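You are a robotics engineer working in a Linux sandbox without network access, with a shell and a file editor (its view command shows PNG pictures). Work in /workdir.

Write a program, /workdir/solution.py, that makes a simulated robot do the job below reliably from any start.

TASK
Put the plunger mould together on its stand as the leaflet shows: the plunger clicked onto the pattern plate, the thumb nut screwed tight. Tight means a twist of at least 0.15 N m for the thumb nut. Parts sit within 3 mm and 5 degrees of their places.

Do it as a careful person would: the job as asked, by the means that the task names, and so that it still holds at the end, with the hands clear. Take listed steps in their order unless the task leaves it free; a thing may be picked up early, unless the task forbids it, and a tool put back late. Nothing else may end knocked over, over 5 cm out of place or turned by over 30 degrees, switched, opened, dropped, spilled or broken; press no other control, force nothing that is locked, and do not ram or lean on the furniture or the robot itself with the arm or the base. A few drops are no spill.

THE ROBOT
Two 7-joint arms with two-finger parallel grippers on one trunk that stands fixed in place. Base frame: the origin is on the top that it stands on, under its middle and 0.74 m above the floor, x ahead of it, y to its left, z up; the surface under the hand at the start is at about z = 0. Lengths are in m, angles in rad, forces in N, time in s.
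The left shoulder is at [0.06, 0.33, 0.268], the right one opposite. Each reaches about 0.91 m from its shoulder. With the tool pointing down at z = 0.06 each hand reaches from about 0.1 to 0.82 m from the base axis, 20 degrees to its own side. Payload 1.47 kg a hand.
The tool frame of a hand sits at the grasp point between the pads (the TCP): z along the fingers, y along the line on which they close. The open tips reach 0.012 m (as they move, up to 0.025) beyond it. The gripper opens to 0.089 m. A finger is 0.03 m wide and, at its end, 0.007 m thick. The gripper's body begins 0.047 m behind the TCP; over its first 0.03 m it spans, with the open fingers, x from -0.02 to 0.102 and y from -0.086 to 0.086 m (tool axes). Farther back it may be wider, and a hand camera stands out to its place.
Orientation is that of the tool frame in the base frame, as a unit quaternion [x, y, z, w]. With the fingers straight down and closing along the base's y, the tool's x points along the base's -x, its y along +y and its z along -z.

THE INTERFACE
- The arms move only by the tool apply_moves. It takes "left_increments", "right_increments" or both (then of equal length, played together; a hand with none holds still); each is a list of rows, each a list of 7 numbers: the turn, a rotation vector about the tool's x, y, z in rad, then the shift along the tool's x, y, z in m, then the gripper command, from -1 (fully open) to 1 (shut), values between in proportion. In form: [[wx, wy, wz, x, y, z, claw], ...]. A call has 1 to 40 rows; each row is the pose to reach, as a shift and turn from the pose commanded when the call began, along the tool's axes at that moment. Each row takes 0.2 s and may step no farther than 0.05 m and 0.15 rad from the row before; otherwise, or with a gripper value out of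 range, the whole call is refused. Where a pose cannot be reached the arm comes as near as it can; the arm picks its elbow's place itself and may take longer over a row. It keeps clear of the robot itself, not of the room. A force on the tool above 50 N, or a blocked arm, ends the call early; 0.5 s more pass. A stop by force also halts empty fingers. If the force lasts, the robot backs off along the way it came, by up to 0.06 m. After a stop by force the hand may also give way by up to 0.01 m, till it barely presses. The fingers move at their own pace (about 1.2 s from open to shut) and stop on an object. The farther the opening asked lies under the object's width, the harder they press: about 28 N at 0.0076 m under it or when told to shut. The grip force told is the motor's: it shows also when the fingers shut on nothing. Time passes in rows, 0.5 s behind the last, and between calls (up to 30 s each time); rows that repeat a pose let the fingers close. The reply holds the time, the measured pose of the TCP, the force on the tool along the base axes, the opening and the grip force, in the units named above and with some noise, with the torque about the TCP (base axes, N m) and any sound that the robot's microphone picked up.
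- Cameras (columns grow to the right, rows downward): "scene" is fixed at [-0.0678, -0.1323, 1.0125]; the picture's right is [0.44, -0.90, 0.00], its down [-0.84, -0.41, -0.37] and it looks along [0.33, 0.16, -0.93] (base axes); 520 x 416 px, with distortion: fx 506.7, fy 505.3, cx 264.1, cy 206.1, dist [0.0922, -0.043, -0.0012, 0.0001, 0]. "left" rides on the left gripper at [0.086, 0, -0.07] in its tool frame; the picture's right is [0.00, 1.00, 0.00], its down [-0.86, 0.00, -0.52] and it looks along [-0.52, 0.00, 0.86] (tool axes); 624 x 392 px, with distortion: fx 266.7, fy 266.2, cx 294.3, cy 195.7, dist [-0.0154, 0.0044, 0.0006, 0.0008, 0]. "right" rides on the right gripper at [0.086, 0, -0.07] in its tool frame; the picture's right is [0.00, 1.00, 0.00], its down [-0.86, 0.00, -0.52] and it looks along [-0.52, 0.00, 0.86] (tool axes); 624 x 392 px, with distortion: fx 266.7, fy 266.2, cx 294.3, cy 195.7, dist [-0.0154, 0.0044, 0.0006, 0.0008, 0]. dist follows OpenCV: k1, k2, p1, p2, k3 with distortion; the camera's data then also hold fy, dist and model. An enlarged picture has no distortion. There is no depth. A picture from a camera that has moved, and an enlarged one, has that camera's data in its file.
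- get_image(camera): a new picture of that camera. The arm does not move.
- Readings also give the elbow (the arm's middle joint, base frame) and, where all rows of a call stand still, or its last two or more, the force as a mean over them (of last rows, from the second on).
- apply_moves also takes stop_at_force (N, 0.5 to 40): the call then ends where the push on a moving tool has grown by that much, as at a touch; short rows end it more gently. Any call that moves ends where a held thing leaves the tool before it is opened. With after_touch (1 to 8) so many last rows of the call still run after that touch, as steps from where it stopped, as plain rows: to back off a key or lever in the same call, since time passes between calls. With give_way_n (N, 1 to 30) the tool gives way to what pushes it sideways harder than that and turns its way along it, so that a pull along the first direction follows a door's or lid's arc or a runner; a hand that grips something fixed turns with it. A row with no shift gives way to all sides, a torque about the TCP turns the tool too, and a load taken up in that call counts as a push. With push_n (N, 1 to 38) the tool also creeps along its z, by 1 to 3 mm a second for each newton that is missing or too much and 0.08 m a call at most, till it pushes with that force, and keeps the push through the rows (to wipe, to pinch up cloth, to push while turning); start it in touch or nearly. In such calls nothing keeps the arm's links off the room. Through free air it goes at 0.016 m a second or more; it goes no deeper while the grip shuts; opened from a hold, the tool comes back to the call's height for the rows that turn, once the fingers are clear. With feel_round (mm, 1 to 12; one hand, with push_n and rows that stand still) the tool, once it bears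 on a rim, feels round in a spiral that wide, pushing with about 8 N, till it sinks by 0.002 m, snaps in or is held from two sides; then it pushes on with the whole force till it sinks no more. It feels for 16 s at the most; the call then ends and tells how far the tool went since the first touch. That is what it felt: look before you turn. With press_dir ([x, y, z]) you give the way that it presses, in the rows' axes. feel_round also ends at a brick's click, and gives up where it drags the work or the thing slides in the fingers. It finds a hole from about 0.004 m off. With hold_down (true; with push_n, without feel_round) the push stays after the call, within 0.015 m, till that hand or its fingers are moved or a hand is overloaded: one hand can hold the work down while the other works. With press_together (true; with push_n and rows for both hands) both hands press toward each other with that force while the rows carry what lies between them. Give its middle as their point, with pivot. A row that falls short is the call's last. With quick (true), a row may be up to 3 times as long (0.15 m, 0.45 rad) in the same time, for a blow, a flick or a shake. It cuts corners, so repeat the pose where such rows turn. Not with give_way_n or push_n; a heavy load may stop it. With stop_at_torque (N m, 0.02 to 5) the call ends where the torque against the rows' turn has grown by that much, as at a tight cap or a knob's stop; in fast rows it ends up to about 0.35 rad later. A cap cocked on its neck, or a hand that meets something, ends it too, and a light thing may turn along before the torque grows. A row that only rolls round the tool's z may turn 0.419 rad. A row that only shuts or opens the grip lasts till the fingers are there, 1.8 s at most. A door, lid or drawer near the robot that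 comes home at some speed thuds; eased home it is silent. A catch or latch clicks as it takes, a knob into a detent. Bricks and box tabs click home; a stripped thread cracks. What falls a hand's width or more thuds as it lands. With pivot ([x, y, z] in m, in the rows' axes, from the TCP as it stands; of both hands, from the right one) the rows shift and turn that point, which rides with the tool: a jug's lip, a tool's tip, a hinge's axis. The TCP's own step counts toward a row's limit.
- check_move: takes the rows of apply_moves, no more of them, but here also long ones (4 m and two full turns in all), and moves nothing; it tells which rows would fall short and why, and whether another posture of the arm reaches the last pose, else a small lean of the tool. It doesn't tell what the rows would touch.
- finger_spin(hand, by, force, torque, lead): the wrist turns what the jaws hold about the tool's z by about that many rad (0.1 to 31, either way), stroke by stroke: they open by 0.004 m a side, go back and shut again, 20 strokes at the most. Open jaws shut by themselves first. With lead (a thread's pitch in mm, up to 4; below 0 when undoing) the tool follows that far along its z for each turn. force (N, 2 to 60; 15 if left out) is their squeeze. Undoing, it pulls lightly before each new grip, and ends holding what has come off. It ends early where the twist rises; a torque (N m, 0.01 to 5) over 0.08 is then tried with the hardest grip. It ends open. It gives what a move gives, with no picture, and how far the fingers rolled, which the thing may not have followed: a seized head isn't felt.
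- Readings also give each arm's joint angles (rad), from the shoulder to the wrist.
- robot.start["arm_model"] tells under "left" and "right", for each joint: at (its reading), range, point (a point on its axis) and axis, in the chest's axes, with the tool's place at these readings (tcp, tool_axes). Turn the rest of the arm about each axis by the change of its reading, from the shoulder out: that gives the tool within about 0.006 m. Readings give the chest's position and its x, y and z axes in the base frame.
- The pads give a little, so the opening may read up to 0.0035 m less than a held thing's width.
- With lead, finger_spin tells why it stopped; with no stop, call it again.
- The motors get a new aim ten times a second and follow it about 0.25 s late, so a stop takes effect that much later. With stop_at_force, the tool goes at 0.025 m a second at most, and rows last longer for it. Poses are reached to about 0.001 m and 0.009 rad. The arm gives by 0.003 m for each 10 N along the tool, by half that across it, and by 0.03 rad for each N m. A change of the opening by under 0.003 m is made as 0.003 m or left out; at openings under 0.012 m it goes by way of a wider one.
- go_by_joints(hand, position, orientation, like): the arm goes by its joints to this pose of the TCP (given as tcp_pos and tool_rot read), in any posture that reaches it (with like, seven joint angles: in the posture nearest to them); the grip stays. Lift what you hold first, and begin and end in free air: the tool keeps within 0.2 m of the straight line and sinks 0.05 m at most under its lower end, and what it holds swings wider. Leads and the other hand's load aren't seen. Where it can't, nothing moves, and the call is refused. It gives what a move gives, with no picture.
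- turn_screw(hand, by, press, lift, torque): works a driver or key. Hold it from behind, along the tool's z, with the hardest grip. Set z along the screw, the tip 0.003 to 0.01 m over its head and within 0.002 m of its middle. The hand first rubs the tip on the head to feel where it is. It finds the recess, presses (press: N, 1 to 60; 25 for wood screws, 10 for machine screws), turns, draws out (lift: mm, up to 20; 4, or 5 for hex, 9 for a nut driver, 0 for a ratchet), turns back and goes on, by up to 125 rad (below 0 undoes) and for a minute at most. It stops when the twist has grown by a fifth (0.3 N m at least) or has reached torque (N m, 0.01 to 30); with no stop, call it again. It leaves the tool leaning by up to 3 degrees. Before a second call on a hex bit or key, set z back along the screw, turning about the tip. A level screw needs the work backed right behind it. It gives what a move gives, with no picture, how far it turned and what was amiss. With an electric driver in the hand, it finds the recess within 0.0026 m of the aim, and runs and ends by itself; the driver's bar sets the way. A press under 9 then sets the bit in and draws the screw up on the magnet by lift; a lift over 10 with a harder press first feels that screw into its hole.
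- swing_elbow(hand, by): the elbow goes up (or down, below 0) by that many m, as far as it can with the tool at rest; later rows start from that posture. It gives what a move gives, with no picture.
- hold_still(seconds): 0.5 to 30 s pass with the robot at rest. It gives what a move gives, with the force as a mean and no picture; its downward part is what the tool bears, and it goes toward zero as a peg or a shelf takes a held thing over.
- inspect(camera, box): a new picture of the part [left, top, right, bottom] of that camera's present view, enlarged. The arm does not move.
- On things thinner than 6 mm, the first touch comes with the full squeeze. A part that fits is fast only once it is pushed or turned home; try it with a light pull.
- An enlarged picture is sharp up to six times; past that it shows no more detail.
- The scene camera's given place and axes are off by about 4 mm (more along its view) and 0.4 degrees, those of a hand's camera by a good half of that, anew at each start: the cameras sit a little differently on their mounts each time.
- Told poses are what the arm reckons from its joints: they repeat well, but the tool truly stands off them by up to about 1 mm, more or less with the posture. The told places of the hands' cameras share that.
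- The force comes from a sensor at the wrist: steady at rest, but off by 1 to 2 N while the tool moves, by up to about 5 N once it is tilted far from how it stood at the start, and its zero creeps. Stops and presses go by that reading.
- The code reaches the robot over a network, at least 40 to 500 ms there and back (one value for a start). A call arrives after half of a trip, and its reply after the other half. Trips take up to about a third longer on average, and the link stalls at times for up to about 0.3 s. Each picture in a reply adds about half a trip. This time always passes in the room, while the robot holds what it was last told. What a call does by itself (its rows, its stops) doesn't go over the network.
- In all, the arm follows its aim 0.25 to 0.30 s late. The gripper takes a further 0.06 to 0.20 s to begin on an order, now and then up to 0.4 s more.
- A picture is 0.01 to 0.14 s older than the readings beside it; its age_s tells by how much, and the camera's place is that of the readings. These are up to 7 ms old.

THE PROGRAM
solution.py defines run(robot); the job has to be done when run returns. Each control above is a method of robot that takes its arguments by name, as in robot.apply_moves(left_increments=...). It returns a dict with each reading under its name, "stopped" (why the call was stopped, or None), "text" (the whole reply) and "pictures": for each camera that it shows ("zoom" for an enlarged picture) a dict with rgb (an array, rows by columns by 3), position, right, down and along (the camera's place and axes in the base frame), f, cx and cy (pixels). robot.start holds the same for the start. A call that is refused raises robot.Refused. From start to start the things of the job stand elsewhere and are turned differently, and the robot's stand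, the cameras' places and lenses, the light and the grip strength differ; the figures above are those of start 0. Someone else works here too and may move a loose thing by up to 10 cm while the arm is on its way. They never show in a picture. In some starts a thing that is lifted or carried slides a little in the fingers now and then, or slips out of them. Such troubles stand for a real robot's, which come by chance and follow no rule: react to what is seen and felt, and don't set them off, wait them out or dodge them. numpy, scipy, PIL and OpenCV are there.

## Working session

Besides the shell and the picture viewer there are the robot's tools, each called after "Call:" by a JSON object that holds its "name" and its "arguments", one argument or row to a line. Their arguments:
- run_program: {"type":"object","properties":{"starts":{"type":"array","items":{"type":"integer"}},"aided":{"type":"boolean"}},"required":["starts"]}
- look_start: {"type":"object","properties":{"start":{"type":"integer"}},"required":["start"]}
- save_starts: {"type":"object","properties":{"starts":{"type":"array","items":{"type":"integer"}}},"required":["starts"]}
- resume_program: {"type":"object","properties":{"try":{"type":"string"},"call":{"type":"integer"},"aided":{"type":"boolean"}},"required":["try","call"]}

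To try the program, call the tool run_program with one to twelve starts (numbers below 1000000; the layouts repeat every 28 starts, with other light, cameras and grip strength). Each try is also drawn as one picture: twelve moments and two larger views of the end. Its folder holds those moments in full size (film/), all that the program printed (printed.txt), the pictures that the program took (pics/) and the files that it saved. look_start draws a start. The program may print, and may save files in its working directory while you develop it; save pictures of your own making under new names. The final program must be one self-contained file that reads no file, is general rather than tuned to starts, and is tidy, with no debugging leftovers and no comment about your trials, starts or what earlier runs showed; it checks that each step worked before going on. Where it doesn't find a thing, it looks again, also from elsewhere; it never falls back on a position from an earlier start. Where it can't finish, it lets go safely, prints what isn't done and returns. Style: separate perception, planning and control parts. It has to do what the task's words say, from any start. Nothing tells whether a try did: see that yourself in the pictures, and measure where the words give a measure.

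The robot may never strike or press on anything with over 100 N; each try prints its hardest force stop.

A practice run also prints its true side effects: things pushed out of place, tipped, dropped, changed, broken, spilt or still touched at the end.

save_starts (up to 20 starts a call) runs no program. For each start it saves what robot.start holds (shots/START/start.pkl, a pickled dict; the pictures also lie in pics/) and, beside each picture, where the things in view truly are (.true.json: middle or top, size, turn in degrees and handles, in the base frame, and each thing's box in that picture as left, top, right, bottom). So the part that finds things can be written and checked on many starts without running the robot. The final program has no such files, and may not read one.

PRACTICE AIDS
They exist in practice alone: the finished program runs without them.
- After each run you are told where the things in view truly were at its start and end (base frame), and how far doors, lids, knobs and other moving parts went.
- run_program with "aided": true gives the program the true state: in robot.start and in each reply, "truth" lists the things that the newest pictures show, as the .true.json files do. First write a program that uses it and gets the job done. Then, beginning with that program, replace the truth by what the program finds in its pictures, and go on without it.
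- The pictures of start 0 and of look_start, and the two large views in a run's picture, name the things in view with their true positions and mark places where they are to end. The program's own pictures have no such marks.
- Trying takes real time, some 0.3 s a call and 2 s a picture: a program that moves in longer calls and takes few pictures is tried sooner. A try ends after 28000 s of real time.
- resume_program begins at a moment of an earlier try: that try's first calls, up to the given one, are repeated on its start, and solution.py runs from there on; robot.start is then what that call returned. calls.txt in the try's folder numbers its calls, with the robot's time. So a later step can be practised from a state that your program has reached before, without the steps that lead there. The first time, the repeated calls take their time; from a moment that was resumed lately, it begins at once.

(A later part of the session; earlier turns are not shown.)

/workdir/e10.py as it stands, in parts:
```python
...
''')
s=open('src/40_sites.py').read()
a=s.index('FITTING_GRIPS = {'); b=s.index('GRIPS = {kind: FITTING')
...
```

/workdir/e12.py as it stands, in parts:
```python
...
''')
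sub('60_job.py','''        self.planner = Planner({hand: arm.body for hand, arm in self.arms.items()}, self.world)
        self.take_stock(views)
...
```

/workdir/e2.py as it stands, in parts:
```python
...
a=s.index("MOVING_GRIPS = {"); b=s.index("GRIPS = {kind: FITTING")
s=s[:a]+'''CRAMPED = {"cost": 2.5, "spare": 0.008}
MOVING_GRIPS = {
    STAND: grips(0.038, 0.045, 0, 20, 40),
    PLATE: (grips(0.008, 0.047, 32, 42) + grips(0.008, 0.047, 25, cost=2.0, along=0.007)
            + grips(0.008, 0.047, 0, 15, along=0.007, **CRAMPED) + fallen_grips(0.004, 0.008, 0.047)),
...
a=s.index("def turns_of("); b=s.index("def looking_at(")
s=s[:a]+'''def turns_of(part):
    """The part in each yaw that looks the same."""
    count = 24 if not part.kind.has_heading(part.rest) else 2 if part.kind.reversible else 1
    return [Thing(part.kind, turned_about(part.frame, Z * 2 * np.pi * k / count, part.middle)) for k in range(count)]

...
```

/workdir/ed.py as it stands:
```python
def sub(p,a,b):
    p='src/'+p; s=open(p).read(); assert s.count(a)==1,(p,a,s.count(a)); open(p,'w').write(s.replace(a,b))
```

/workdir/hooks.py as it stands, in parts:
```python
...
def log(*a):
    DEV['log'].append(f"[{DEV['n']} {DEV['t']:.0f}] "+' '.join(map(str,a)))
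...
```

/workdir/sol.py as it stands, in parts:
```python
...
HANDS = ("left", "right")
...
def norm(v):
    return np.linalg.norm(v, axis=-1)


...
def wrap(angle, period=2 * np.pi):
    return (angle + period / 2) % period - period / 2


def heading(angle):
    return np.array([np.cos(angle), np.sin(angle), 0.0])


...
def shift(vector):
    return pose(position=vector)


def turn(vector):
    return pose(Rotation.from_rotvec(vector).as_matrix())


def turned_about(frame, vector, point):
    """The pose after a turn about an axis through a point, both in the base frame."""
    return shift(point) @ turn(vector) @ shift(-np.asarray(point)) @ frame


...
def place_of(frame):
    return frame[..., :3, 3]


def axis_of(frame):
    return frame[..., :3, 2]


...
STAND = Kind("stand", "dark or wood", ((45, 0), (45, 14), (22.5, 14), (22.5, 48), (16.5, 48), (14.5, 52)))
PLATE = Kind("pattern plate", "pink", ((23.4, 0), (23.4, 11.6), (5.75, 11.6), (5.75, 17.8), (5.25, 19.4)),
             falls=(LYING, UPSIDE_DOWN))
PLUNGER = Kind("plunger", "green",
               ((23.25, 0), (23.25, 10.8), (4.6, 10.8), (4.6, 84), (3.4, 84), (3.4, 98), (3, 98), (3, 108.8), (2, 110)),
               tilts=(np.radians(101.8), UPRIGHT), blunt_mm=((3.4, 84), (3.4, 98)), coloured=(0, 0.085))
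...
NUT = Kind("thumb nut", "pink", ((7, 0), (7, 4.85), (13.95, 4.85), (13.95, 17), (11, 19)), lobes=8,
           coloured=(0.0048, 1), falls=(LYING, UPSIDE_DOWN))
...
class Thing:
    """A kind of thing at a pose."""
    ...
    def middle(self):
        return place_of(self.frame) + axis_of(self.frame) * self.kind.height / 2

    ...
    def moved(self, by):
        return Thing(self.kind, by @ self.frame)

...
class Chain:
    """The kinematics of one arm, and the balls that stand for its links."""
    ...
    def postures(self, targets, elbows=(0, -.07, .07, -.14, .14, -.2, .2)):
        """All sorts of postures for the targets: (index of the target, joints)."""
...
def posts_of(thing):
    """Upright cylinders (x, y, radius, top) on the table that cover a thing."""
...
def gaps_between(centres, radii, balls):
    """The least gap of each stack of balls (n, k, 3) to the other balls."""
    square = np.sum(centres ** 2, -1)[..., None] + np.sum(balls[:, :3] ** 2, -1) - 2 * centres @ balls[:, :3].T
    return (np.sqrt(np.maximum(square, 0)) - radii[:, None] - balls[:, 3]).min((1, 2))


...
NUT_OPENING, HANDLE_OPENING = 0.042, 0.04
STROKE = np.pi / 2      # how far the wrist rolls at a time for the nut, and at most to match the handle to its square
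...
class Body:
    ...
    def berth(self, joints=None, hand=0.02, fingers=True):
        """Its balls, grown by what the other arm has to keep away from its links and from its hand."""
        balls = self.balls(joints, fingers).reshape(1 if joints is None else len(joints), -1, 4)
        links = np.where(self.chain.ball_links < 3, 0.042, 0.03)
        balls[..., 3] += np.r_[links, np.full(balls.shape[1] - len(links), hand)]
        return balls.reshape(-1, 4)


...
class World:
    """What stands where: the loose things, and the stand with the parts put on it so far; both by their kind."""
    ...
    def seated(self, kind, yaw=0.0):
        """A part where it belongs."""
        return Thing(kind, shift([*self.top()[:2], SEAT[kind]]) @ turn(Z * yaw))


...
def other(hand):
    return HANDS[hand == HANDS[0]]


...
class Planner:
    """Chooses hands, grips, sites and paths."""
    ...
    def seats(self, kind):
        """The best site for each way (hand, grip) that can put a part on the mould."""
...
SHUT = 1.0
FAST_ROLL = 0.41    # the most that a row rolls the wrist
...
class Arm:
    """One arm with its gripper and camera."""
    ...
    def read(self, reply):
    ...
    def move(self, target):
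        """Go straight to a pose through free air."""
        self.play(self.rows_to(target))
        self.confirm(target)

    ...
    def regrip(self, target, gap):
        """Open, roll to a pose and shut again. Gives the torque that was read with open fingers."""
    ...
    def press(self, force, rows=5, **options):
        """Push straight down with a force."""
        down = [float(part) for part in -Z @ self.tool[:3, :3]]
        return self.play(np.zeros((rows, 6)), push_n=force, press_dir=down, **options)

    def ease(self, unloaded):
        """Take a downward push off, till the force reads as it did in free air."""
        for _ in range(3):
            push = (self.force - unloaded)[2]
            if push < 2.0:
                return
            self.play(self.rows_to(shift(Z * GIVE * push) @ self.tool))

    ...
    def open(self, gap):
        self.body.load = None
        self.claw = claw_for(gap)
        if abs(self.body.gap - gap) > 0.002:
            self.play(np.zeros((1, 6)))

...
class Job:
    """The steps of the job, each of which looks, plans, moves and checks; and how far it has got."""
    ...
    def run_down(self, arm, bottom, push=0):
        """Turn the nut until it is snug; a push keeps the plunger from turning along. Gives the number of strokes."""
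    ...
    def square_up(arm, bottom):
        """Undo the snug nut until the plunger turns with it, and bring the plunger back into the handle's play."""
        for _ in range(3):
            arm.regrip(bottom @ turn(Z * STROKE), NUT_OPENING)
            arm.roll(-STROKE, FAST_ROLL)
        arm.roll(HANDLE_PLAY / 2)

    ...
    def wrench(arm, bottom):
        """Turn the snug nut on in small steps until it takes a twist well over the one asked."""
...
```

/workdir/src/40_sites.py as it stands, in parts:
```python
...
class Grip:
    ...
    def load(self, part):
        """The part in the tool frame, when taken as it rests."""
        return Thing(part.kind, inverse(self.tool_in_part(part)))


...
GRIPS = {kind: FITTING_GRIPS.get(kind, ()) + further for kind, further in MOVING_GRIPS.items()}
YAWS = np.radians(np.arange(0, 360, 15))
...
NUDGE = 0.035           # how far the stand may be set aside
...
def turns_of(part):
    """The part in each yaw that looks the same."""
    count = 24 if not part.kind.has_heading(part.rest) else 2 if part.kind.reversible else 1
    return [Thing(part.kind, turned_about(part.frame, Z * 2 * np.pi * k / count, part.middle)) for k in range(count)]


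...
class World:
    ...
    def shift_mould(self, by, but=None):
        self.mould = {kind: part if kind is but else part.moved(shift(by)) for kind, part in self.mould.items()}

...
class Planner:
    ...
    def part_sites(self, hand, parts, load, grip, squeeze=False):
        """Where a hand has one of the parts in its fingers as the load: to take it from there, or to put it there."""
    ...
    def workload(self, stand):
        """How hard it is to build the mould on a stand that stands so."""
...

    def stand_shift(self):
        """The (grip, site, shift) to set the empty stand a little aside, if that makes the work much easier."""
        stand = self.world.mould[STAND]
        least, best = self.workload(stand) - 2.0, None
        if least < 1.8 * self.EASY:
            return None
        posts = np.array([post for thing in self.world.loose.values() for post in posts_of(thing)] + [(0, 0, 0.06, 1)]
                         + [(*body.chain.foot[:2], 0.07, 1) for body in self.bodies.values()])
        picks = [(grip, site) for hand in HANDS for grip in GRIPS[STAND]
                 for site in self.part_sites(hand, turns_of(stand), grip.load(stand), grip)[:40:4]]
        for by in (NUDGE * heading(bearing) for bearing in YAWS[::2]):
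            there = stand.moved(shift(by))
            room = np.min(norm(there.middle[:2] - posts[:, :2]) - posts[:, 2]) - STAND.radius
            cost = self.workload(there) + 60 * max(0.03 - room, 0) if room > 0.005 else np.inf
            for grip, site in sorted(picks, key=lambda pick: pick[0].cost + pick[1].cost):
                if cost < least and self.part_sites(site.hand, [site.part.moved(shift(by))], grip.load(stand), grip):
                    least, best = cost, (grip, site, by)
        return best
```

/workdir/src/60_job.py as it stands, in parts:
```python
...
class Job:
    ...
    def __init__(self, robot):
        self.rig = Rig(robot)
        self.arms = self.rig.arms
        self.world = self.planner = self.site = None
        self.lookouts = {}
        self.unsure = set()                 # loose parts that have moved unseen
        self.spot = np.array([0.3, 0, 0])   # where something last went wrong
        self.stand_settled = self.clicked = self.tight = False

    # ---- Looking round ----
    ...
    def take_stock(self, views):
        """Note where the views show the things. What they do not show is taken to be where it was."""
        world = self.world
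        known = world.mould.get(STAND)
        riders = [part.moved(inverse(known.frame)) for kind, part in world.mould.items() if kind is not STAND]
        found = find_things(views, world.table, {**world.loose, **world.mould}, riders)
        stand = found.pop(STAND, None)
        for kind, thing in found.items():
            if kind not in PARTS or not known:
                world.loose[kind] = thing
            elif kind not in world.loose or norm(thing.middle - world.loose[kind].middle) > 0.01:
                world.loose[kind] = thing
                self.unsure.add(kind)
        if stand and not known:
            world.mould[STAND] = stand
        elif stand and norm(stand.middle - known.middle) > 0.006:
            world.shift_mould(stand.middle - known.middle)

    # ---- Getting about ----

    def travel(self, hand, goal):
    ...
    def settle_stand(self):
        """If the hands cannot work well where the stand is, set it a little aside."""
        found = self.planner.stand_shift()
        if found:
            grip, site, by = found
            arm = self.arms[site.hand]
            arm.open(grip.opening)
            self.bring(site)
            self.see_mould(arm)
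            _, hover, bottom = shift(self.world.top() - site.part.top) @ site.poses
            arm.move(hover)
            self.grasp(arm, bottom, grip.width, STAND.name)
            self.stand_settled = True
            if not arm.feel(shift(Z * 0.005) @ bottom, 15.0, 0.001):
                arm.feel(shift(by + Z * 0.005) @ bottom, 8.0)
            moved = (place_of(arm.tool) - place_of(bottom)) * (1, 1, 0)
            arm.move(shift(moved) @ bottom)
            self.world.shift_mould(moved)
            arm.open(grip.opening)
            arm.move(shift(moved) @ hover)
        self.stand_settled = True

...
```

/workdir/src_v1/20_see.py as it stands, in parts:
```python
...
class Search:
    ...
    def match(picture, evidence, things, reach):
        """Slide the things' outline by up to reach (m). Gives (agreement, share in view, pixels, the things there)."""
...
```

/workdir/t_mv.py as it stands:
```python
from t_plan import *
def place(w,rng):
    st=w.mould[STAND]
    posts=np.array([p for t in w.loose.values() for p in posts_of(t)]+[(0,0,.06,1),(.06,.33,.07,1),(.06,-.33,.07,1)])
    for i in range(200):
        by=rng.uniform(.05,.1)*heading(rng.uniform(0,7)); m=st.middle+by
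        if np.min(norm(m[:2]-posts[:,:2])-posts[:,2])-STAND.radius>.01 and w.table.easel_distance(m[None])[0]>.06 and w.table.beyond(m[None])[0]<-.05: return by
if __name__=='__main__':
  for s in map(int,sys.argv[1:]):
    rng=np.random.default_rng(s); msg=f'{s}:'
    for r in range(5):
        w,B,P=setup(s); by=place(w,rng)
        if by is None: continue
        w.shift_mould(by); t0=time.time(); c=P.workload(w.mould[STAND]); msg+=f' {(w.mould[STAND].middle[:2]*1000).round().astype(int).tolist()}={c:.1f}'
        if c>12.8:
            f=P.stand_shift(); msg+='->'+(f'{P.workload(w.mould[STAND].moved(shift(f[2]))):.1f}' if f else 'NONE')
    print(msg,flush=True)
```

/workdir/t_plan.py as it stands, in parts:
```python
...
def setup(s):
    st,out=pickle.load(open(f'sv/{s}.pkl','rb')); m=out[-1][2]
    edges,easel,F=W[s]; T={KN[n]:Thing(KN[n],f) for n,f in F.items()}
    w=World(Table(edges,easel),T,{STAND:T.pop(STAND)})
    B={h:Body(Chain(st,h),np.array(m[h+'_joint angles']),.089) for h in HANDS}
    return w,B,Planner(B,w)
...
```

View /workdir/runs/048_start157/film.png

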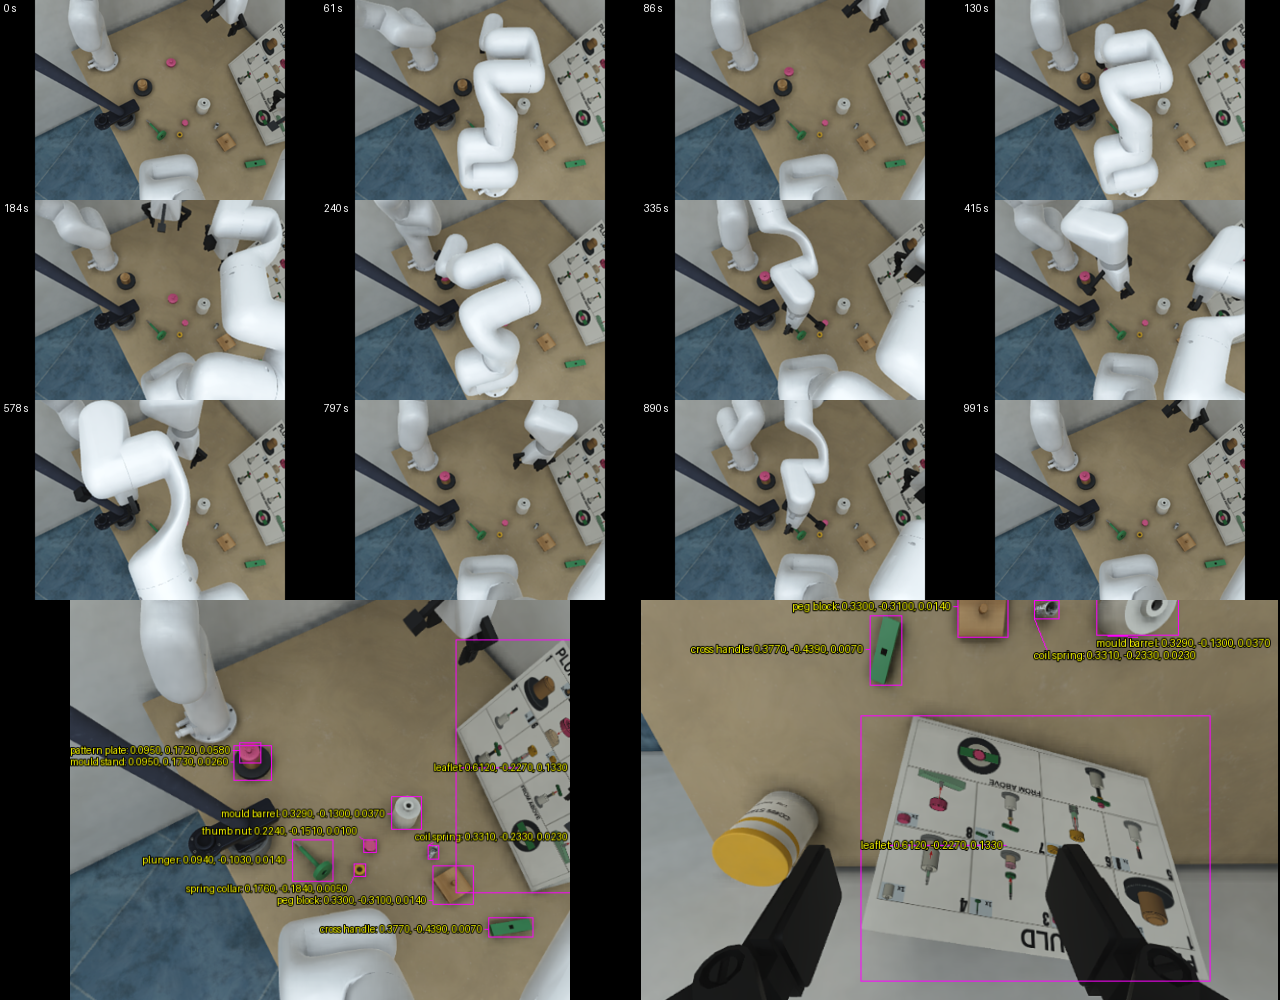

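```bash
cd /workdir && export OMP_NUM_THREADS=1 OPENBLAS_NUM_THREADS=1 && cat > t_mv2.py <<'E'
from t_plan import *
w,B,P=setup(17); print({h:len(P.parking[h]) for h in HANDS})
def lr(self,site):
    idle,parking=self.bodies[other(site.hand)],self.parking[other(site.hand)]
    busy=self.bodies[site.hand].berth(site.postures[::3])
    balls=idle.balls(parking).reshape(len(parking),-1,4); g=gaps_between(balls[...,:3],balls[0,:,3],busy)
    R.append((site.hand,round(site.cost,1),np.sort(g)[::-1][[0,3,10]].round(3))); return np.sum(g>.015)>3
Planner.leaves_room=lr
for xy in ((.095,.173),(.125,.155),(.113,.143),(.12,.137),(.13,.125)):
    st=w.mould[STAND]; st=st.moved(shift(np.r_[xy,.026]-st.middle))
    T=Planner(B,World(w.table,{},{STAND:st})); T.world.mould[PLATE]=T.world.seated(PLATE); R=[]
    s=T.seats(PLUNGER); print(xy,len(R),R[:2],max(R,key=lambda r:r[2][1],default=None))
E
timeout 570 python t_mv2.py; for f in runs/0[2-4]*/log.txt; do grep -H "TROUBLE.*not where it was" $f | head -1 | cut -c1-120; done
```

```text
{'left': 64, 'right': 455}
(0.095, 0.173) 60 [('right', np.float64(1.6), array([-0.028, -0.03 , -0.036])), ('right', np.float64(1.6), array([-0.028, -0.03 , -0.036]))] ('right', np.float64(1.7), array([-0.023, -0.024, -0.032]))
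(0.125, 0.155) 96 [('right', np.float64(0.5), array([-0.006, -0.013, -0.019])), ('right', np.float64(0.5), array([-0.003, -0.008, -0.013]))] ('right', np.float64(5.0), array([ 0.004, -0.001, -0.012]))
(0.113, 0.143) 95 [('right', np.float64(0.4), array([ 0.001,  0.001, -0.004])), ('right', np.float64(0.4), array([ 0.001, -0.001, -0.004]))] ('right', np.float64(0.4), array([ 0.001,  0.001, -0.004]))
(0.12, 0.137) 119 [('right', np.float64(0.4), array([0.009, 0.006, 0.003])), ('right', np.float64(0.4), array([ 0.009, -0.003, -0.006]))] ('right', np.float64(0.5), array([0.011, 0.009, 0.   ]))
(0.13, 0.125) 1 [('right', np.float64(0.4), array([0.023, 0.017, 0.015]))] ('right', np.float64(0.4), array([0.023, 0.017, 0.015]))
runs/022_start3/log.txt:[196 331] TROUBLE the spring is not where it was
runs/022_start9/log.txt:[68 156] TROUBLE the plunger is not where it was
runs/040_start104/log.txt:[207 365] TROUBLE the plunger is not where it was
runs/040_start109/log.txt:[186 372] TROUBLE the barrel is not where it was
runs/040_start98/log.txt:[141 279] TROUBLE the barrel is not where it was
runs/040_start99/log.txt:[345 664] TROUBLE the spring is not where it was
runs/042_start138/log.txt:[172 285] TROUBLE the handle is not where it was
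runs/044_start113/log.txt:[126 258] TROUBLE the plunger is not where it was
runs/044_start114/log.txt:[25 58] TROUBLE the barrel is not where it was
runs/044_start119/log.txt:[71 166] TROUBLE the mould is not where it was
runs/048_start157/log.txt:[76 140] TROUBLE the mould is not where it was
```

```bash
cd /workdir && python - <<'E'
from ed import sub
sub('60_job.py', '''        elif stand and norm(stand.middle - known.middle) > 0.006:
            world.shift_mould(stand.middle - known.middle)
''', '''        elif stand and norm(stand.middle - known.middle) > 0.006:
            world.shift_mould(stand.middle - known.middle)
            if not riders and norm(stand.middle - known.middle) > 0.015:
                self.stand_settled, self.way_back = False, known.middle - stand.middle
''')
sub('60_job.py', '''        self.stand_settled = self.clicked = self.tight = False
''', '''        self.way_back = None                # to where the stand stood, if someone else has moved it
        self.stand_settled = self.clicked = self.tight = False
''')
sub('60_job.py', "found = self.planner.stand_shift()", "found = self.planner.stand_shift(self.way_back)")
s=open('src/40_sites.py').read()
i=s.index("    def stand_shift(self):")
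s=s[:i]+'''    def stand_shift(self, way_back):
        """The (grip, site, shift) to set the empty stand a little aside, if that makes the work much easier.

        If the work cannot be done anywhere near, a stand that someone else has moved goes the way back.
        """
        stand = self.world.mould[STAND]
        least, best = self.workload(stand) - 2.0, None
        if least < 1.8 * self.EASY:
            return None
        posts = np.array([post for thing in self.world.loose.values() for post in posts_of(thing)] + [(0, 0, 0.06, 1)]
                         + [(*body.chain.foot[:2], 0.07, 1) for body in self.bodies.values()])
        picks = [(grip, site) for hand in HANDS for grip in GRIPS[STAND]
                 for site in self.part_sites(hand, turns_of(stand), grip.load(stand), grip)[:40:4]]
        for by in [NUDGE * heading(bearing) for bearing in YAWS[::2]] + [way_back]:
            if by is None or (by is way_back and best):
                break
            way = stand.middle[:2] + np.linspace(by[:2], 0, int(norm(by) / 0.02) + 1, endpoint=False)
            room = np.min(norm(way[:, None] - posts[:, :2]) - posts[:, 2]) - STAND.radius
            cost = self.workload(stand.moved(shift(by))) + 60 * max(0.03 - room, 0) if room > 0.005 else np.inf
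            for grip, site in sorted(picks, key=lambda pick: pick[0].cost + pick[1].cost):
                if cost < least and self.part_sites(site.hand, [site.part.moved(shift(by))], grip.load(stand), grip):
                    least, best = cost, (grip, site, by)
        return best
'''
open('src/40_sites.py','w').write(s)
E
sed -i 's/P.stand_shift()/P.stand_shift(None)/' t_plan.py t_mv.py; export OMP_NUM_THREADS=1 OPENBLAS_NUM_THREADS=1; python build.py; cat > t_mv2.py <<'E'
from t_plan import *
w,B,P=setup(17); by=np.r_[.095,.173,.026]-w.mould[STAND].middle; w.shift_mould(by)
f=P.stand_shift(-by); print(f and (f[0],f[1].hand,f[1].cost,f[2]))
E
python t_mv2.py; grep -H FINAL runs/04[0-8]*/printed.txt | sed 's/runs\///; s/\/printed.txt:FINAL//' | cut -c1-90
```

```text
(Grip(slant=20, height=0.038, width=0.045, cost=0.8, lengthwise=False, by_ends=False, turning=False, along=0.0, spare=0.016), 'right', np.float64(0.7083401059959845), array([ 0.052, -0.069,  0.   ]))
040_start100 yaw 0.0 nut z 0.158 last T ['20.', '20.', '20.', '21.', '39.']
040_start101 yaw -1.0 nut z 0.158 last T ['25.', '27.', '24.', '32.', '42.']
040_start106 yaw -1.0 nut z 0.158 last T ['22.', '22.', '22.', '33.', '44.']
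040_start107 yaw -1.0 nut z 0.158 last T ['27.', '25.', '24.', '25.', '44.']
040_start111 yaw 0.0 nut z 0.158 last T ['20.', '18.', '19.', '20.', '41.']
040_start98 yaw -2.0 nut z 0.158 last T ['26.', '25.', '27.', '32.', '43.']
042_start126 yaw -1.0 nut z 0.158 last T ['19.', '21.', '-2.', '22.', '37.']
042_start127 yaw -2.0 nut z 0.158 last T ['21.', '20.', '22.', '20.', '37.']
042_start128 yaw -1.0 nut z 0.158 last T ['20.', '-3.', '22.', '22.', '36.']
042_start129 yaw -3.0 nut z 0.158 last T ['23.', '23.', '24.', '24.', '36.']
042_start131 yaw 1.0 nut z 0.158 last T ['22.', '19.', '20.', '30.', '36.']
042_start132 yaw -1.0 nut z 0.158 last T ['24.', '24.', '25.', '35.', '43.']
042_start134 yaw -3.0 nut z 0.158 last T ['25.', '30.', '3.', '32.', '42.']
042_start135 yaw -1.0 nut z 0.158 last T ['17.', '14.', '16.', '29.', '37.']
042_start136 yaw -1.0 nut z 0.158 last T ['20.', '18.', '23.', '21.', '37.']
042_start137 yaw 0.0 nut z 0.158 last T ['31.', '20.', '21.', '20.', '41.']
042_start138 yaw 1.0 nut z 0.158 last T ['22.', '22.', '23.', '29.', '41.']
042_start139 yaw -1.0 nut z 0.158 last T ['28.', '26.', '24.', '22.', '41.']
043_start126 yaw 0.0 nut z 0.158 last T ['22.', '14.', '25.', '24.', '42.']
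044_start112 yaw -1.0 nut z 0.158 last T ['20.', '27.', '21.', '30.', '37.']
044_start114 yaw -1.0 nut z 0.158 last T ['27.', '23.', '23.', '23.', '38.']
044_start115 yaw 0.0 nut z 0.158 last T ['25.', '25.', '1.', '24.', '39.']
044_start116 yaw 0.0 nut z 0.158 last T ['23.', '20.', '22.', '32.', '40.']
044_start117 yaw -2.0 nut z 0.158 last T ['20.', '20.', '26.', '23.', '42.']
044_start118 yaw 0.0 nut z 0.158 last T ['10.', '23.', '31.', '3.', '38.']
044_start119 yaw -2.0 nut z 0.158 last T ['12.', '10.', '21.', '32.', '39.']
044_start120 yaw -2.0 nut z 0.158 last T ['23.', '22.', '3.', '26.', '39.']
044_start121 yaw -1.0 nut z 0.158 last T ['14.', '15.', '0.', '27.', '34.']
044_start122 yaw 1.0 nut z 0.158 last T ['22.', '22.', '19.', '20.', '36.']
044_start123 yaw 0.0 nut z 0.158 last T ['24.', '22.', '24.', '26.', '42.']
047_start157 yaw 1.0 nut z 0.158 last T ['25.', '22.', '21.', '25.', '40.']
048_start141 yaw 0.0 nut z 0.158 last T ['21.', '22.', '22.', '16.', '39.']
048_start143 yaw -1.0 nut z 0.158 last T ['22.', '19.', '21.', '25.', '41.']
048_start162 yaw -1.0 nut z 0.158 last T ['21.', '24.', '3.', '22.', '37.']
048_start170 yaw -5.0 nut z 0.158 last T ['23.', '21.', '25.', '28.', '40.']
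048_start172 yaw -1.0 nut z 0.158 last T ['21.', '22.', '24.', '32.', '45.']
048_start173 yaw -2.0 nut z 0.158 last T ['16.', '22.', '23.', '25.', '44.']
048_start182 yaw 0.0 nut z 0.158 last T ['23.', '20.', '20.', '30.', '39.']
048_start187 yaw -1.0 nut z 0.158 last T ['20.', '20.', '22.', '26.', '35.']
048_start194 yaw -1.0 nut z 0.158 last T ['27.', '26.', '27.', '3.', '42.']
```

```bash
cd /workdir && for r in 048_start170 048_start172; do echo == $r; python - $r <<'E'
import sys,re
L=open(f'runs/{sys.argv[1]}/log.txt').read().split('\n')
i=max(k for k,l in enumerate(L) if 'PLAN hold' in l)
L=L[i:]
j=min(k for k,l in enumerate(L) if "'push_n': 15" in l)
out=[]
for l in L[j-28:]:
    m=re.match(r"\[(\d+) \d+\] (\w) apply (\d+) (\{.*\})? ?p \[(.*?)\] F \[(.*?)\] T \[(.*?)\] g (\S+)",l)
    if m: out.append(f"{m[2]}{m[3]}{'P' if m[4] and 'push' in m[4] else ''}:z{m[5].split()[2]},F{float(m[6].split()[2]):.0f},T{float(m[7].split()[2]):.0f}{'o' if float(m[8])>30 else ''}")
print(' '.join(out))
E
done
```

```text
== 048_start170
r1:z188.8,F0,T1o r4:z188.8,F0,T2o r1:z188.9,F0,T2 r4:z188.6,F0,T6 r1:z188.7,F1,T2o r4:z188.7,F0,T1o r1:z188.9,F0,T3 r4:z188.6,F0,T8 r1:z188.5,F0,T1o r4:z188.8,F-0,T2o r1:z188.9,F-0,T2 r4:z188.6,F0,T15 r1:z188.7,F-0,T1o r4:z188.4,F0,T1o r1:z188.5,F0,T2 r1:z188.5,F0,T1o r4:z188.4,F0,T2o r1:z188.4,F0,T-1 r4:z188.6,F0,T-3 r1:z188.6,F-0,T1o r4:z188.6,F-0,T2o r1:z188.5,F0,T2 r4:z188.6,F0,T3 r1:z188.6,F0,T2o r4:z188.4,F1,T1o r1:z188.5,F1,T1 r4:z188.6,F0,T3 r1:z188.6,F0,T3 r2P:z188.5,F16,T1 r4P:z188.2,F14,T3 r1:z188.1,F7,T2 r1:z188.1,F3,T1 r1:z188.1,F3,T1 r1:z186.6,F0,T1o r4:z186.5,F0,T2o r1:z188.5,F0,T1o r1:z188.4,F1,T2 r2P:z188.6,F16,T0 r4P:z188.1,F14,T8 r1:z188.1,F7,T5 r1:z188.2,F3,T4 r1:z188.1,F2,T4 r1:z186.9,F0,T2o r4:z187.1,F1,T1o r1:z188.2,F0,T1o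 r1:z188.5,F0,T2 r2P:z188.4,F18,T-2 r4P:z187.,F11,T12 r1:z187.,F5,T7 r1:z187.,F4,T5 r1:z187.,F2,T3 r1:z185.7,F0,T1o r4:z185.8,F0,T1o r1:z189.3,F0,T1o r1:z189.2,F0,T3 r1:z189.2,F1,T1o r1:z189.1,F0,T1o r1:z189.2,F0,T1 r1:z189.1,F0,T15 r1:z189.1,F0,T17 r1:z189.1,F0,T22 r1:z189.1,F0,T16 r1:z189.1,F1,T18 r1:z189.1,F0,T15 r1:z189.1,F1,T18 r1:z189.1,F1,T20 r1:z189.1,F1,T19 r1:z189.,F1,T17 r1:z189.1,F0,T18 r1:z189.1,F-0,T18 r1:z189.1,F0,T18 r1:z189.2,F0,T20 r1:z189.1,F0,T20 r1:z189.1,F0,T20 r1:z189.1,F1,T21 r1:z189.1,F1,T22 r1:z189.1,F0,T24 r1:z189.1,F0,T23 r1:z189.1,F0,T20 r1:z189.1,F-0,T26 r1:z189.1,F0,T21 r1:z189.,F0,T23 r1:z189.,F0,T21 r1:z189.,F0,T22 r1:z189.,F0,T1o r4:z189.1,F0,T1o r1:z189.,F-0,T3 r1:z189.,F0,T23 r1:z189.,F0,T21 r1:z189.,F0,T25 r1:z189.,F1,T28 r1:z189.,F0,T40 r1:z189.,F0,T1o r2:z219.1,F0,T1o l1:z145.7,F3,T-16o l2:z145.6,F2,T-18o l2:z159.5,F3,T-13o r1:z359.5,F0,T1o l1:z361.,F0,T0o
== 048_start172
l1:z188.4,F-0,T1o l4:z188.7,F-0,T0o l1:z188.5,F-0,T2 l4:z188.1,F0,T2 l1:z188.,F-0,T0o l4:z188.,F-0,T0o l1:z188.,F-0,T1 l4:z188.,F-0,T10 l1:z188.4,F-0,T0o l4:z188.3,F-0,T1o l1:z189.4,F-0,T1o l1:z189.2,F0,T0 l1:z189.3,F-0,T1o l4:z189.1,F-0,T0o l1:z188.7,F-0,T1o l1:z188.8,F-0,T1 l4:z189.,F-0,T2 l1:z189.,F-0,T0o l4:z188.,F0,T1o l1:z189.2,F-0,T1o l1:z189.5,F-0,T1 l4:z189.7,F-0,T0 l1:z189.7,F-0,T1o l4:z189.3,F0,T0o l1:z189.1,F-0,T0o l1:z189.,F0,T1 l4:z189.3,F0,T0 l1:z189.2,F0,T2 l2P:z189.1,F15,T0 l4P:z188.7,F14,T2 l1:z188.6,F8,T1 l1:z188.6,F4,T2 l1:z188.5,F3,T2 l1:z186.4,F-0,T2o l4:z186.4,F0,T1o l1:z189.6,F-0,T1o l1:z189.7,F0,T0 l2P:z189.2,F13,T1 l4P:z188.7,F15,T4 l1:z188.7,F7,T2 l1:z188.8,F4,T3 l1:z188.7,F3,T2 l1:z186.7,F-0,T2o l4:z186.9,F0,T0o l1:z189.3,F0,T1o l1:z189.1,F0,T2 l2P:z188.8,F15,T1 l4P:z188.3,F16,T8 l1:z188.3,F8,T6 l1:z188.3,F4,T5 l1:z188.4,F3,T3 l1:z186.2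,F-0,T1o l4:z185.8,F-0,T1o l1:z189.5,F-0,T0o l1:z189.7,F0,T0 l2P:z189.7,F14,T2 l4P:z189.1,F15,T14 l1:z189.1,F8,T8 l1:z189.2,F4,T6 l1:z189.2,F3,T5 l1:z187.7,F-0,T2o l4:z187.5,F-0,T1o l1:z188.4,F-0,T2o l1:z188.5,F0,T2 l1:z188.4,F-0,T1o l1:z188.4,F-0,T1o l1:z188.4,F-0,T1 l1:z188.4,F-0,T16 l1:z188.5,F0,T19 l1:z188.5,F0,T19 l1:z188.5,F-0,T18 l1:z188.5,F-0,T19 l1:z188.5,F0,T18 l1:z188.5,F0,T18 l1:z188.5,F-0,T18 l1:z188.4,F-0,T20 l1:z188.5,F-0,T18 l1:z188.4,F0,T19 l1:z188.4,F-0,T22 l1:z188.4,F0,T20 l1:z188.5,F0,T20 l1:z188.5,F0,T21 l1:z188.5,F0,T20 l1:z188.4,F-0,T23 l1:z188.4,F-0,T21 l1:z188.4,F0,T22 l1:z188.4,F0,T24 l1:z188.4,F0,T32 l1:z188.3,F0,T45 l1:z188.3,F-0,T2o l2:z218.4,F-0,T1o r1:z145.1,F1,T29o r2:z144.9,F1,T25o r2:z161.,F1,T24o l1:z359.6,F-0,T1o r1:z359.8,F0,T2o
```

```bash
cd /workdir && cat build.py; head -c 600 runs/048_start170/calls.txt; echo; for r in 048_start170 045_start146 045_start147 046_start157 046_start158; do echo == $r; grep -n "push_n" runs/$r/calls.txt | tail -12 | cut -c1-90 | awk '{printf "%s | ", substr($0,1,60)}'; echo; done
```

```text
import glob,sys
src=''.join(open(f).read() for f in sorted(glob.glob('/workdir/src/*.py')))
open('/workdir/sol.py','w').write(src.rstrip('\n')+'\n')
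if len(sys.argv)>1:
    extra=''.join(open(f).read() for f in sys.argv[1:] if f!='final')
    open('/workdir/solution.py','w').write(src.rstrip('\n')+'\n'+('\n\n'+extra if extra else ''))
1 1.1 s apply_moves
2 3.2 s apply_moves
3 4.2 s go_by_joints
4 4.5 s get_image
5 7.4 s go_by_joints
6 7.8 s get_image
7 10.8 s go_by_joints
8 11.1 s get_image
9 14.2 s go_by_joints
10 14.5 s get_image
11 16.4 s go_by_joints
12 16.6 s get_image
13 19.6 s go_by_joints
14 19.9 s get_image
15 22.8 s go_by_joints
16 23.1 s get_image
17 26.0 s go_by_joints
18 26.3 s get_image
19 57.9 s go_by_joints
20 59.5 s go_by_joints
21 60.9 s apply_moves
22 62.6 s go_by_joints
23 64.2 s go_by_joints
24 65.6 s hold_still
25 65.9 s inspect
26 67.8 s apply_moves
27 70.9 s apply_moves
28 72.6 s apply_moves
29 74.1 
== 048_start170

== 045_start146

== 045_start147

== 046_start157

== 046_start158
```

```bash
cd /workdir && for r in 048_start170 045_start146 045_start147 046_start157 046_start158; do echo == $r $(wc -l < runs/$r/calls.txt) $(grep -n "inspect" runs/$r/calls.txt | tail -5 | cut -d: -f1); done; awk '/PLAN hold/{f=1} f' runs/048_start170/log.txt | grep -n "mould thumb\|mould" | tail -4 | cut -c1-120; tac runs/048_start170/log.txt | grep -m3 -B6 "mould thumb nut" | tac | cut -c1-130 | tail -24
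```

```text
== 048_start170 481 274 279 285 474 475
== 045_start146 614 416 425 431 605 606
== 045_start147 498 256 268 284 486 487
== 046_start157 791 553 560 570 780 781
== 046_start158 492 278 284 290 484 485
18:[285 571] mould thumb nut share 0.93 moved [0.9 0.3 0. ] err [ 0.3 -0.1  0. ]
206:[474 854] mould collar share 0.91 moved [-1.3 -1.5  0. ] err [-1.  -0.6  0. ]
207:[474 854] mould stand share 0.00 NONE
208:[474 854] mould collar share 0.95 moved [-0.1 -0.1  0. ] err [-1.1 -0.7  0. ]
[285 571] mould thumb nut share 0.93 moved [0.9 0.3 0. ] err [ 0.3 -0.1  0. ]
[286 573] r apply 2  p [216.9  75.5 219.7] F [-0.1  0.8  0.2] T [-13.   1.   2.] g 42.5
[287 576] r apply 8 {'stop_at_force': 3.0} p [217.8  75.6 188.8] F [-0.1  0.9  0.4] T [-14.   1.   2.] g 42.5
[288 577] r apply 1  p [217.8  75.6 189.1] F [-0.2  1.   0.7] T [-15.  -1.   2.] g 26.3
[289 579] r apply 4  p [217.9  75.5 189. ] F [-0.3  0.3  0.6] T [-7. -3.  5.] g 26.3
[290 580] r apply 1  p [218.1  75.6 189. ] F [-0.3  0.9  0.3] T [-14.  -3.   2.] g 42.5
[291 582] r apply 4  p [217.8  75.7 188.8] F [-0.2  0.6 -0.1] T [-11.  -2.   1.] g 42.5
```

```bash
cd /workdir && cat > yaw.py <<'E'
def run(robot):
    job=Job(robot); A=job.arms
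    t=min(A.values(),key=lambda a:axis_of(a.tool)[2]); h=A[other(t.hand)]
    t.claw=h.claw=SHUT; bottom=t.tool
    job.world=World(None,{},{NUT:Thing(NUT,shift([0,0,.163]))})
    out=[]
    def Y(tag):
        T={x['name']:x for x in robot.get_image(camera=h.hand)['truth']}
        if 'plunger' in T and 'cross handle' in T:
            out.append(f"{tag}:{wrap(T['plunger']['yaw']-T['cross handle']['yaw'],90):.0f}(h{T['cross handle']['yaw']:.0f},n{T['thumb nut']['yaw']:.0f})")
        else: out.append(tag+':?')
    _roll=Arm.roll; st={'on':False,'k':0}
    def roll(self,a,*x,**kw):
        r=_roll(self,a,*x,**kw); st['k']+=1
        if st['on'] and self.claw==SHUT and (abs(a)>.055 or st['k']%8==0): Y(f"r{a:.1f}{'P'*('push_n' in kw)}T{self.torque[2]*100:.0f}")
        return r
    Arm.roll=roll
    n=job.run_down(t,bottom); Y(f'down{n}'); st['on']=True
    for _ in range(3):
        job.square_up(t,bottom)
        if job.run_down(t,bottom,push=15)<=5: break
    Y('snug'); job.wrench(t,bottom); Y('end'); t.open(NUT_OPENING); Y('open')
    print(' '.join(out))
E
python build.py yaw.py
```

```text
(no output)
```

Call:
{"name": "resume_program", "arguments": {
  "try": "048_start170",
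  "call": 288,
  "aided": true
}}

```text
start 170: the program crashed; ended at 577 s after 0 calls; force stops 0; side effects: pm handle is still touched; pm knob is still touched; picture: runs/049_start170/film.png
truly, at the start (base frame, m): mould stand middle [0.219, 0.075, 0.026], turned 52.0 degrees; mould barrel middle [0.15, 0.207, 0.037], turned -61.0 degrees; coil spring middle [0.194, -0.106, 0.023], turned 95.0 degrees; spring collar middle [0.23, -0.149, 0.005], turned -8.0 degrees; cross handle middle [0.252, -0.263, 0.007], turned -102.0 degrees; plunger middle [0.285, 0.259, 0.014], turned -157.0 degrees; thumb nut middle [0.352, -0.033, 0.01], turned -2.0 degrees; leaflet middle [0.551, -0.066, 0.133], turned -71.0 degrees; peg block middle [0.28, -0.06, 0.014], turned -90.0 degrees
truly, at the end (base frame, m): mould stand middle [0.219, 0.075, 0.026], turned 52.0 degrees; mould barrel middle [0.218, 0.076, 0.051], turned 104.0 degrees; coil spring middle [0.218, 0.076, 0.111], turned 110.0 degrees; spring collar middle [0.218, 0.076, 0.138], turned 7.0 degrees; cross handle middle [0.218, 0.076, 0.151], turned -146.0 degrees; plunger middle [0.217, 0.076, 0.115], turned 124.0 degrees; thumb nut middle [0.217, 0.076, 0.173], turned -107.0 degrees; peg block middle [0.28, -0.06, 0.014], turned -90.0 degrees; leaflet middle [0.551, -0.066, 0.133], turned -71.0 degrees
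Traceback (most recent call last):
  File "solution.py", line 2587, in run
    job=Job(robot); A=job.arms
  File "solution.py", line 2022, in __init__
    self.rig = Rig(robot)
               ~~~^^^^^^^
  File "solution.py", line 1829, in __init__
    self.arms = {hand: Arm(self, hand, robot.start) for hand in HANDS}
                       ~~~^^^^^^^^^^^^^^^^^^^^^^^^^
  File "solution.py", line 1863, in __init__
    self.lens, self.mount, self.balance = start["pictures"][hand], CAMERA, None
                                          ~~~~~~~~~~~~~~~~~^^^^^^
KeyError: 'left'
```

Call:
{"name": "resume_program", "arguments": {
  "try": "046_start158",
  "call": 293,
  "aided": true
}}

```text
start 158: the program crashed; ended at 576 s after 0 calls; force stops 0; side effects: pm handle is still touched; pm knob is still touched; picture: runs/050_start158/film.png
truly, at the start (base frame, m): mould stand middle [0.215, 0.056, 0.026], turned -174.0 degrees; pattern plate middle [0.042, 0.184, 0.01], turned -75.0 degrees; mould barrel middle [0.096, -0.068, 0.037], turned 60.0 degrees; coil spring middle [0.227, -0.091, 0.023], turned 58.0 degrees; spring collar middle [0.115, -0.172, 0.005], turned -25.0 degrees; cross handle middle [0.331, -0.327, 0.007], turned -114.0 degrees; plunger middle [0.321, -0.061, 0.014], turned -66.0 degrees; thumb nut middle [0.165, -0.329, 0.01], turned 53.0 degrees; leaflet middle [0.526, -0.155, 0.133], turned -80.0 degrees; peg block middle [0.23, -0.21, 0.014], turned -90.0 degrees; sealed corn starch tub middle [0.55, -0.55, 0.064], turned -90.0 degrees
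truly, at the end (base frame, m): mould stand middle [0.215, 0.056, 0.026], turned -174.0 degrees; mould barrel middle [0.216, 0.056, 0.051], turned 59.0 degrees; coil spring middle [0.216, 0.055, 0.111], turned -2.0 degrees; spring collar middle [0.216, 0.057, 0.138], turned 3.0 degrees; cross handle middle [0.217, 0.056, 0.151], turned -49.0 degrees; plunger middle [0.217, 0.056, 0.115], turned -139.0 degrees; peg block middle [0.23, -0.21, 0.014], turned -90.0 degrees; leaflet middle [0.526, -0.155, 0.133], turned -80.0 degrees
Traceback (most recent call last):
  File "solution.py", line 2587, in run
    job=Job(robot); A=job.arms
  File "solution.py", line 2022, in __init__
    self.rig = Rig(robot)
               ~~~^^^^^^^
  File "solution.py", line 1829, in __init__
    self.arms = {hand: Arm(self, hand, robot.start) for hand in HANDS}
                       ~~~^^^^^^^^^^^^^^^^^^^^^^^^^
  File "solution.py", line 1863, in __init__
    self.lens, self.mount, self.balance = start["pictures"][hand], CAMERA, None
                                          ~~~~~~~~~~~~~~~~~^^^^^^
KeyError: 'left'
```

Call:
{"name": "resume_program", "arguments": {
  "try": "045_start147",
  "call": 287,
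  "aided": true
}}

```text
start 147: the program crashed; ended at 543 s after 0 calls; force stops 0; side effects: pm handle is still touched; pm knob is still touched; picture: runs/051_start147/film.png
truly, at the start (base frame, m): mould stand middle [0.331, 0.15, 0.026], turned -53.0 degrees; pattern plate middle [0.327, -0.018, 0.01], turned 54.0 degrees; mould barrel middle [0.357, 0.286, 0.037], turned 73.0 degrees; coil spring middle [0.274, 0.28, 0.023], turned 20.0 degrees; spring collar middle [0.123, -0.058, 0.005], turned -75.0 degrees; cross handle middle [0.095, 0.115, 0.007], turned 116.0 degrees; plunger middle [0.488, 0.317, 0.014], turned 120.0 degrees; thumb nut middle [0.251, 0.109, 0.01], turned -77.0 degrees; leaflet middle [0.599, 0.034, 0.133], turned -133.0 degrees; peg block middle [0.226, 0.042, 0.014], turned -135.0 degrees
truly, at the end (base frame, m): mould stand middle [0.331, 0.15, 0.026], turned -53.0 degrees; pattern plate middle [0.333, 0.15, 0.058], turned 41.0 degrees; mould barrel middle [0.332, 0.15, 0.051], turned 41.0 degrees; coil spring middle [0.333, 0.15, 0.111], turned 18.0 degrees; spring collar middle [0.333, 0.15, 0.138], turned -62.0 degrees; cross handle middle [0.333, 0.15, 0.151], turned 71.0 degrees; plunger middle [0.333, 0.15, 0.115], turned 72.0 degrees; thumb nut middle [0.333, 0.15, 0.173], turned 64.0 degrees; peg block middle [0.226, 0.042, 0.014], turned -135.0 degrees; leaflet middle [0.599, 0.034, 0.133], turned -133.0 degrees
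Traceback (most recent call last):
  File "solution.py", line 2587, in run
    job=Job(robot); A=job.arms
  File "solution.py", line 2022, in __init__
    self.rig = Rig(robot)
               ~~~^^^^^^^
  File "solution.py", line 1829, in __init__
    self.arms = {hand: Arm(self, hand, robot.start) for hand in HANDS}
                       ~~~^^^^^^^^^^^^^^^^^^^^^^^^^
  File "solution.py", line 1863, in __init__
    self.lens, self.mount, self.balance = start["pictures"][hand], CAMERA, None
                                          ~~~~~~~~~~~~~~~~~^^^^^^
KeyError: 'left'
```

```bash
cd /workdir && sed -i 's/^    job=Job(robot); A=job.arms/    robot.start["pictures"]={"left":None,"right":None}\n    if "arm_model" not in robot.start: Chain.__init__=lambda *a:None\n    job=Job(robot); A=job.arms/' yaw.py && python build.py yaw.py
```

```text
(no output)
```

Call:
{"name": "resume_program", "arguments": {
  "try": "045_start147",
  "call": 287,
  "aided": true
}}

```text
start 147: the program ran to its end; ended at 801 s after 189 calls; force stops 0; side effects: pm handle is still touched; picture: runs/052_start147/film.png
truly, at the start (base frame, m): mould stand middle [0.331, 0.15, 0.026], turned -53.0 degrees; pattern plate middle [0.327, -0.018, 0.01], turned 54.0 degrees; mould barrel middle [0.357, 0.286, 0.037], turned 73.0 degrees; coil spring middle [0.274, 0.28, 0.023], turned 20.0 degrees; spring collar middle [0.123, -0.058, 0.005], turned -75.0 degrees; cross handle middle [0.095, 0.115, 0.007], turned 116.0 degrees; plunger middle [0.488, 0.317, 0.014], turned 120.0 degrees; thumb nut middle [0.251, 0.109, 0.01], turned -77.0 degrees; leaflet middle [0.599, 0.034, 0.133], turned -133.0 degrees; peg block middle [0.226, 0.042, 0.014], turned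 -135.0 degrees
truly, at the end (base frame, m): mould stand middle [0.332, 0.15, 0.026], turned -53.0 degrees; mould barrel middle [0.332, 0.15, 0.051], turned 40.0 degrees; coil spring middle [0.333, 0.151, 0.111], turned 17.0 degrees; spring collar middle [0.333, 0.151, 0.138], turned -64.0 degrees; cross handle middle [0.333, 0.151, 0.151], turned 71.0 degrees; plunger middle [0.332, 0.151, 0.115], turned 64.0 degrees; thumb nut middle [0.333, 0.151, 0.167], turned -80.0 degrees; peg block middle [0.226, 0.042, 0.014], turned -135.0 degrees; leaflet middle [0.599, 0.034, 0.133], turned -133.0 degrees
down26:-7(h71,n-65) r-1.6T-15:-6(h71,n14) r-1.6T-4:-5(h71,n104) r-1.6T-3:-4(h71,n-166) r0.1T1:-5(h71,n-169) r1.5PT4:-5(h71,n105) r1.6PT12:-5(h71,n16) snug:-5(h71,n16) r0.2T11:-5(h71,n5) r0.2T13:-6(h71,n-6) r0.2T14:-6(h71,n-18) r0.1T14:-6(h71,n-32) r0.1T18:-7(h71,n-55) end:-7(h71,n-81) open:-7(h71,n-80)
```

```bash
cd /workdir && cat > yaw.py <<'E'
def run(robot):
    robot.start["pictures"]={"left":None,"right":None}
    if "arm_model" not in robot.start: Chain.__init__=lambda *a:None
    job=Job(robot); A=job.arms
    t=min(A.values(),key=lambda a:axis_of(a.tool)[2]); h=A[other(t.hand)]
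    t.claw=h.claw=SHUT; bottom=t.tool; held=h.tool
    job.world=World(None,{},{NUT:Thing(NUT,shift([0,0,.163]))})
    out=[]
    def Y(tag):
        tag+=f"[hT{h.torque[2]*100:.0f},hF{h.force[0]:.0f}/{h.force[1]:.0f}/{h.force[2]:.0f},tF{t.force[2]:.0f}]"
        T={x['name']:x for x in robot.get_image(camera=h.hand)['truth']}
        if 'plunger' in T and 'cross handle' in T:
            out.append(f"{tag}:{wrap(T['plunger']['yaw']-T['cross handle']['yaw'],90):.0f}(h{T['cross handle']['yaw']:.0f})")
        else: out.append(tag+':?')
    n=job.run_down(t,bottom); Y(f'down{n}')
    for i in range(3):
        t.regrip(bottom@turn(Z*STROKE),NUT_OPENING); f=t.force
        t.press(15,rows=2); t.roll(-STROKE,FAST_ROLL,push_n=15); Y(f'undoT{t.torque[2]*100:.0f}')
        if i<2: t.ease(f)
    h.move(turned_about(held,Z*0.155,place_of(bottom))); Y('ccw')
    h.move(held); Y('cw')
    t.ease(f); Y('eased')
    n=job.run_down(t,bottom,push=15)
    Y(f'snug{n}'); job.wrench(t,bottom); Y('end'); t.open(NUT_OPENING)
    print(' '.join(out))
E
python build.py yaw.py
```

```text
(no output)
```

Call:
{"name": "resume_program", "arguments": {
  "try": "045_start147",
  "call": 287,
  "aided": true
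}}

```text
start 147: the program ran to its end; ended at 828 s after 211 calls; force stops 0; side effects: pm handle is still touched; picture: runs/053_start147/film.png
truly, at the start (base frame, m): mould stand middle [0.331, 0.15, 0.026], turned -53.0 degrees; pattern plate middle [0.327, -0.018, 0.01], turned 54.0 degrees; mould barrel middle [0.357, 0.286, 0.037], turned 73.0 degrees; coil spring middle [0.274, 0.28, 0.023], turned 20.0 degrees; spring collar middle [0.123, -0.058, 0.005], turned -75.0 degrees; cross handle middle [0.095, 0.115, 0.007], turned 116.0 degrees; plunger middle [0.488, 0.317, 0.014], turned 120.0 degrees; thumb nut middle [0.251, 0.109, 0.01], turned -77.0 degrees; leaflet middle [0.599, 0.034, 0.133], turned -133.0 degrees; peg block middle [0.226, 0.042, 0.014], turned -135.0 degrees
truly, at the end (base frame, m): mould stand middle [0.332, 0.151, 0.026], turned -53.0 degrees; mould barrel middle [0.331, 0.15, 0.051], turned 40.0 degrees; coil spring middle [0.332, 0.15, 0.111], turned 17.0 degrees; spring collar middle [0.333, 0.15, 0.138], turned -62.0 degrees; cross handle middle [0.333, 0.15, 0.151], turned 71.0 degrees; plunger middle [0.332, 0.15, 0.116], turned 68.0 degrees; thumb nut middle [0.334, 0.151, 0.167], turned -100.0 degrees; peg block middle [0.226, 0.042, 0.014], turned -135.0 degrees; leaflet middle [0.599, 0.034, 0.133], turned -133.0 degrees
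down26[hT-8,hF0/0/0,tF0]:-7(h71) undoT-11[hT11,hF0/2/0,tF14]:-7(h72) undoT-7[hT8,hF-0/3/1,tF13]:-7(h72) undoT-3[hT3,hF0/2/1,tF14]:-5(h71) ccw[hT-14,hF0/2/0,tF13]:-10(h80) cw[hT-7,hF2/1/0,tF13]:-1(h71) eased[hT-5,hF1/-0/0,tF2]:-1(h71) snug2[hT-4,hF0/0/0,tF-0]:-2(h71) end[hT-36,hF-2/0/0,tF-0]:-3(h70)
```

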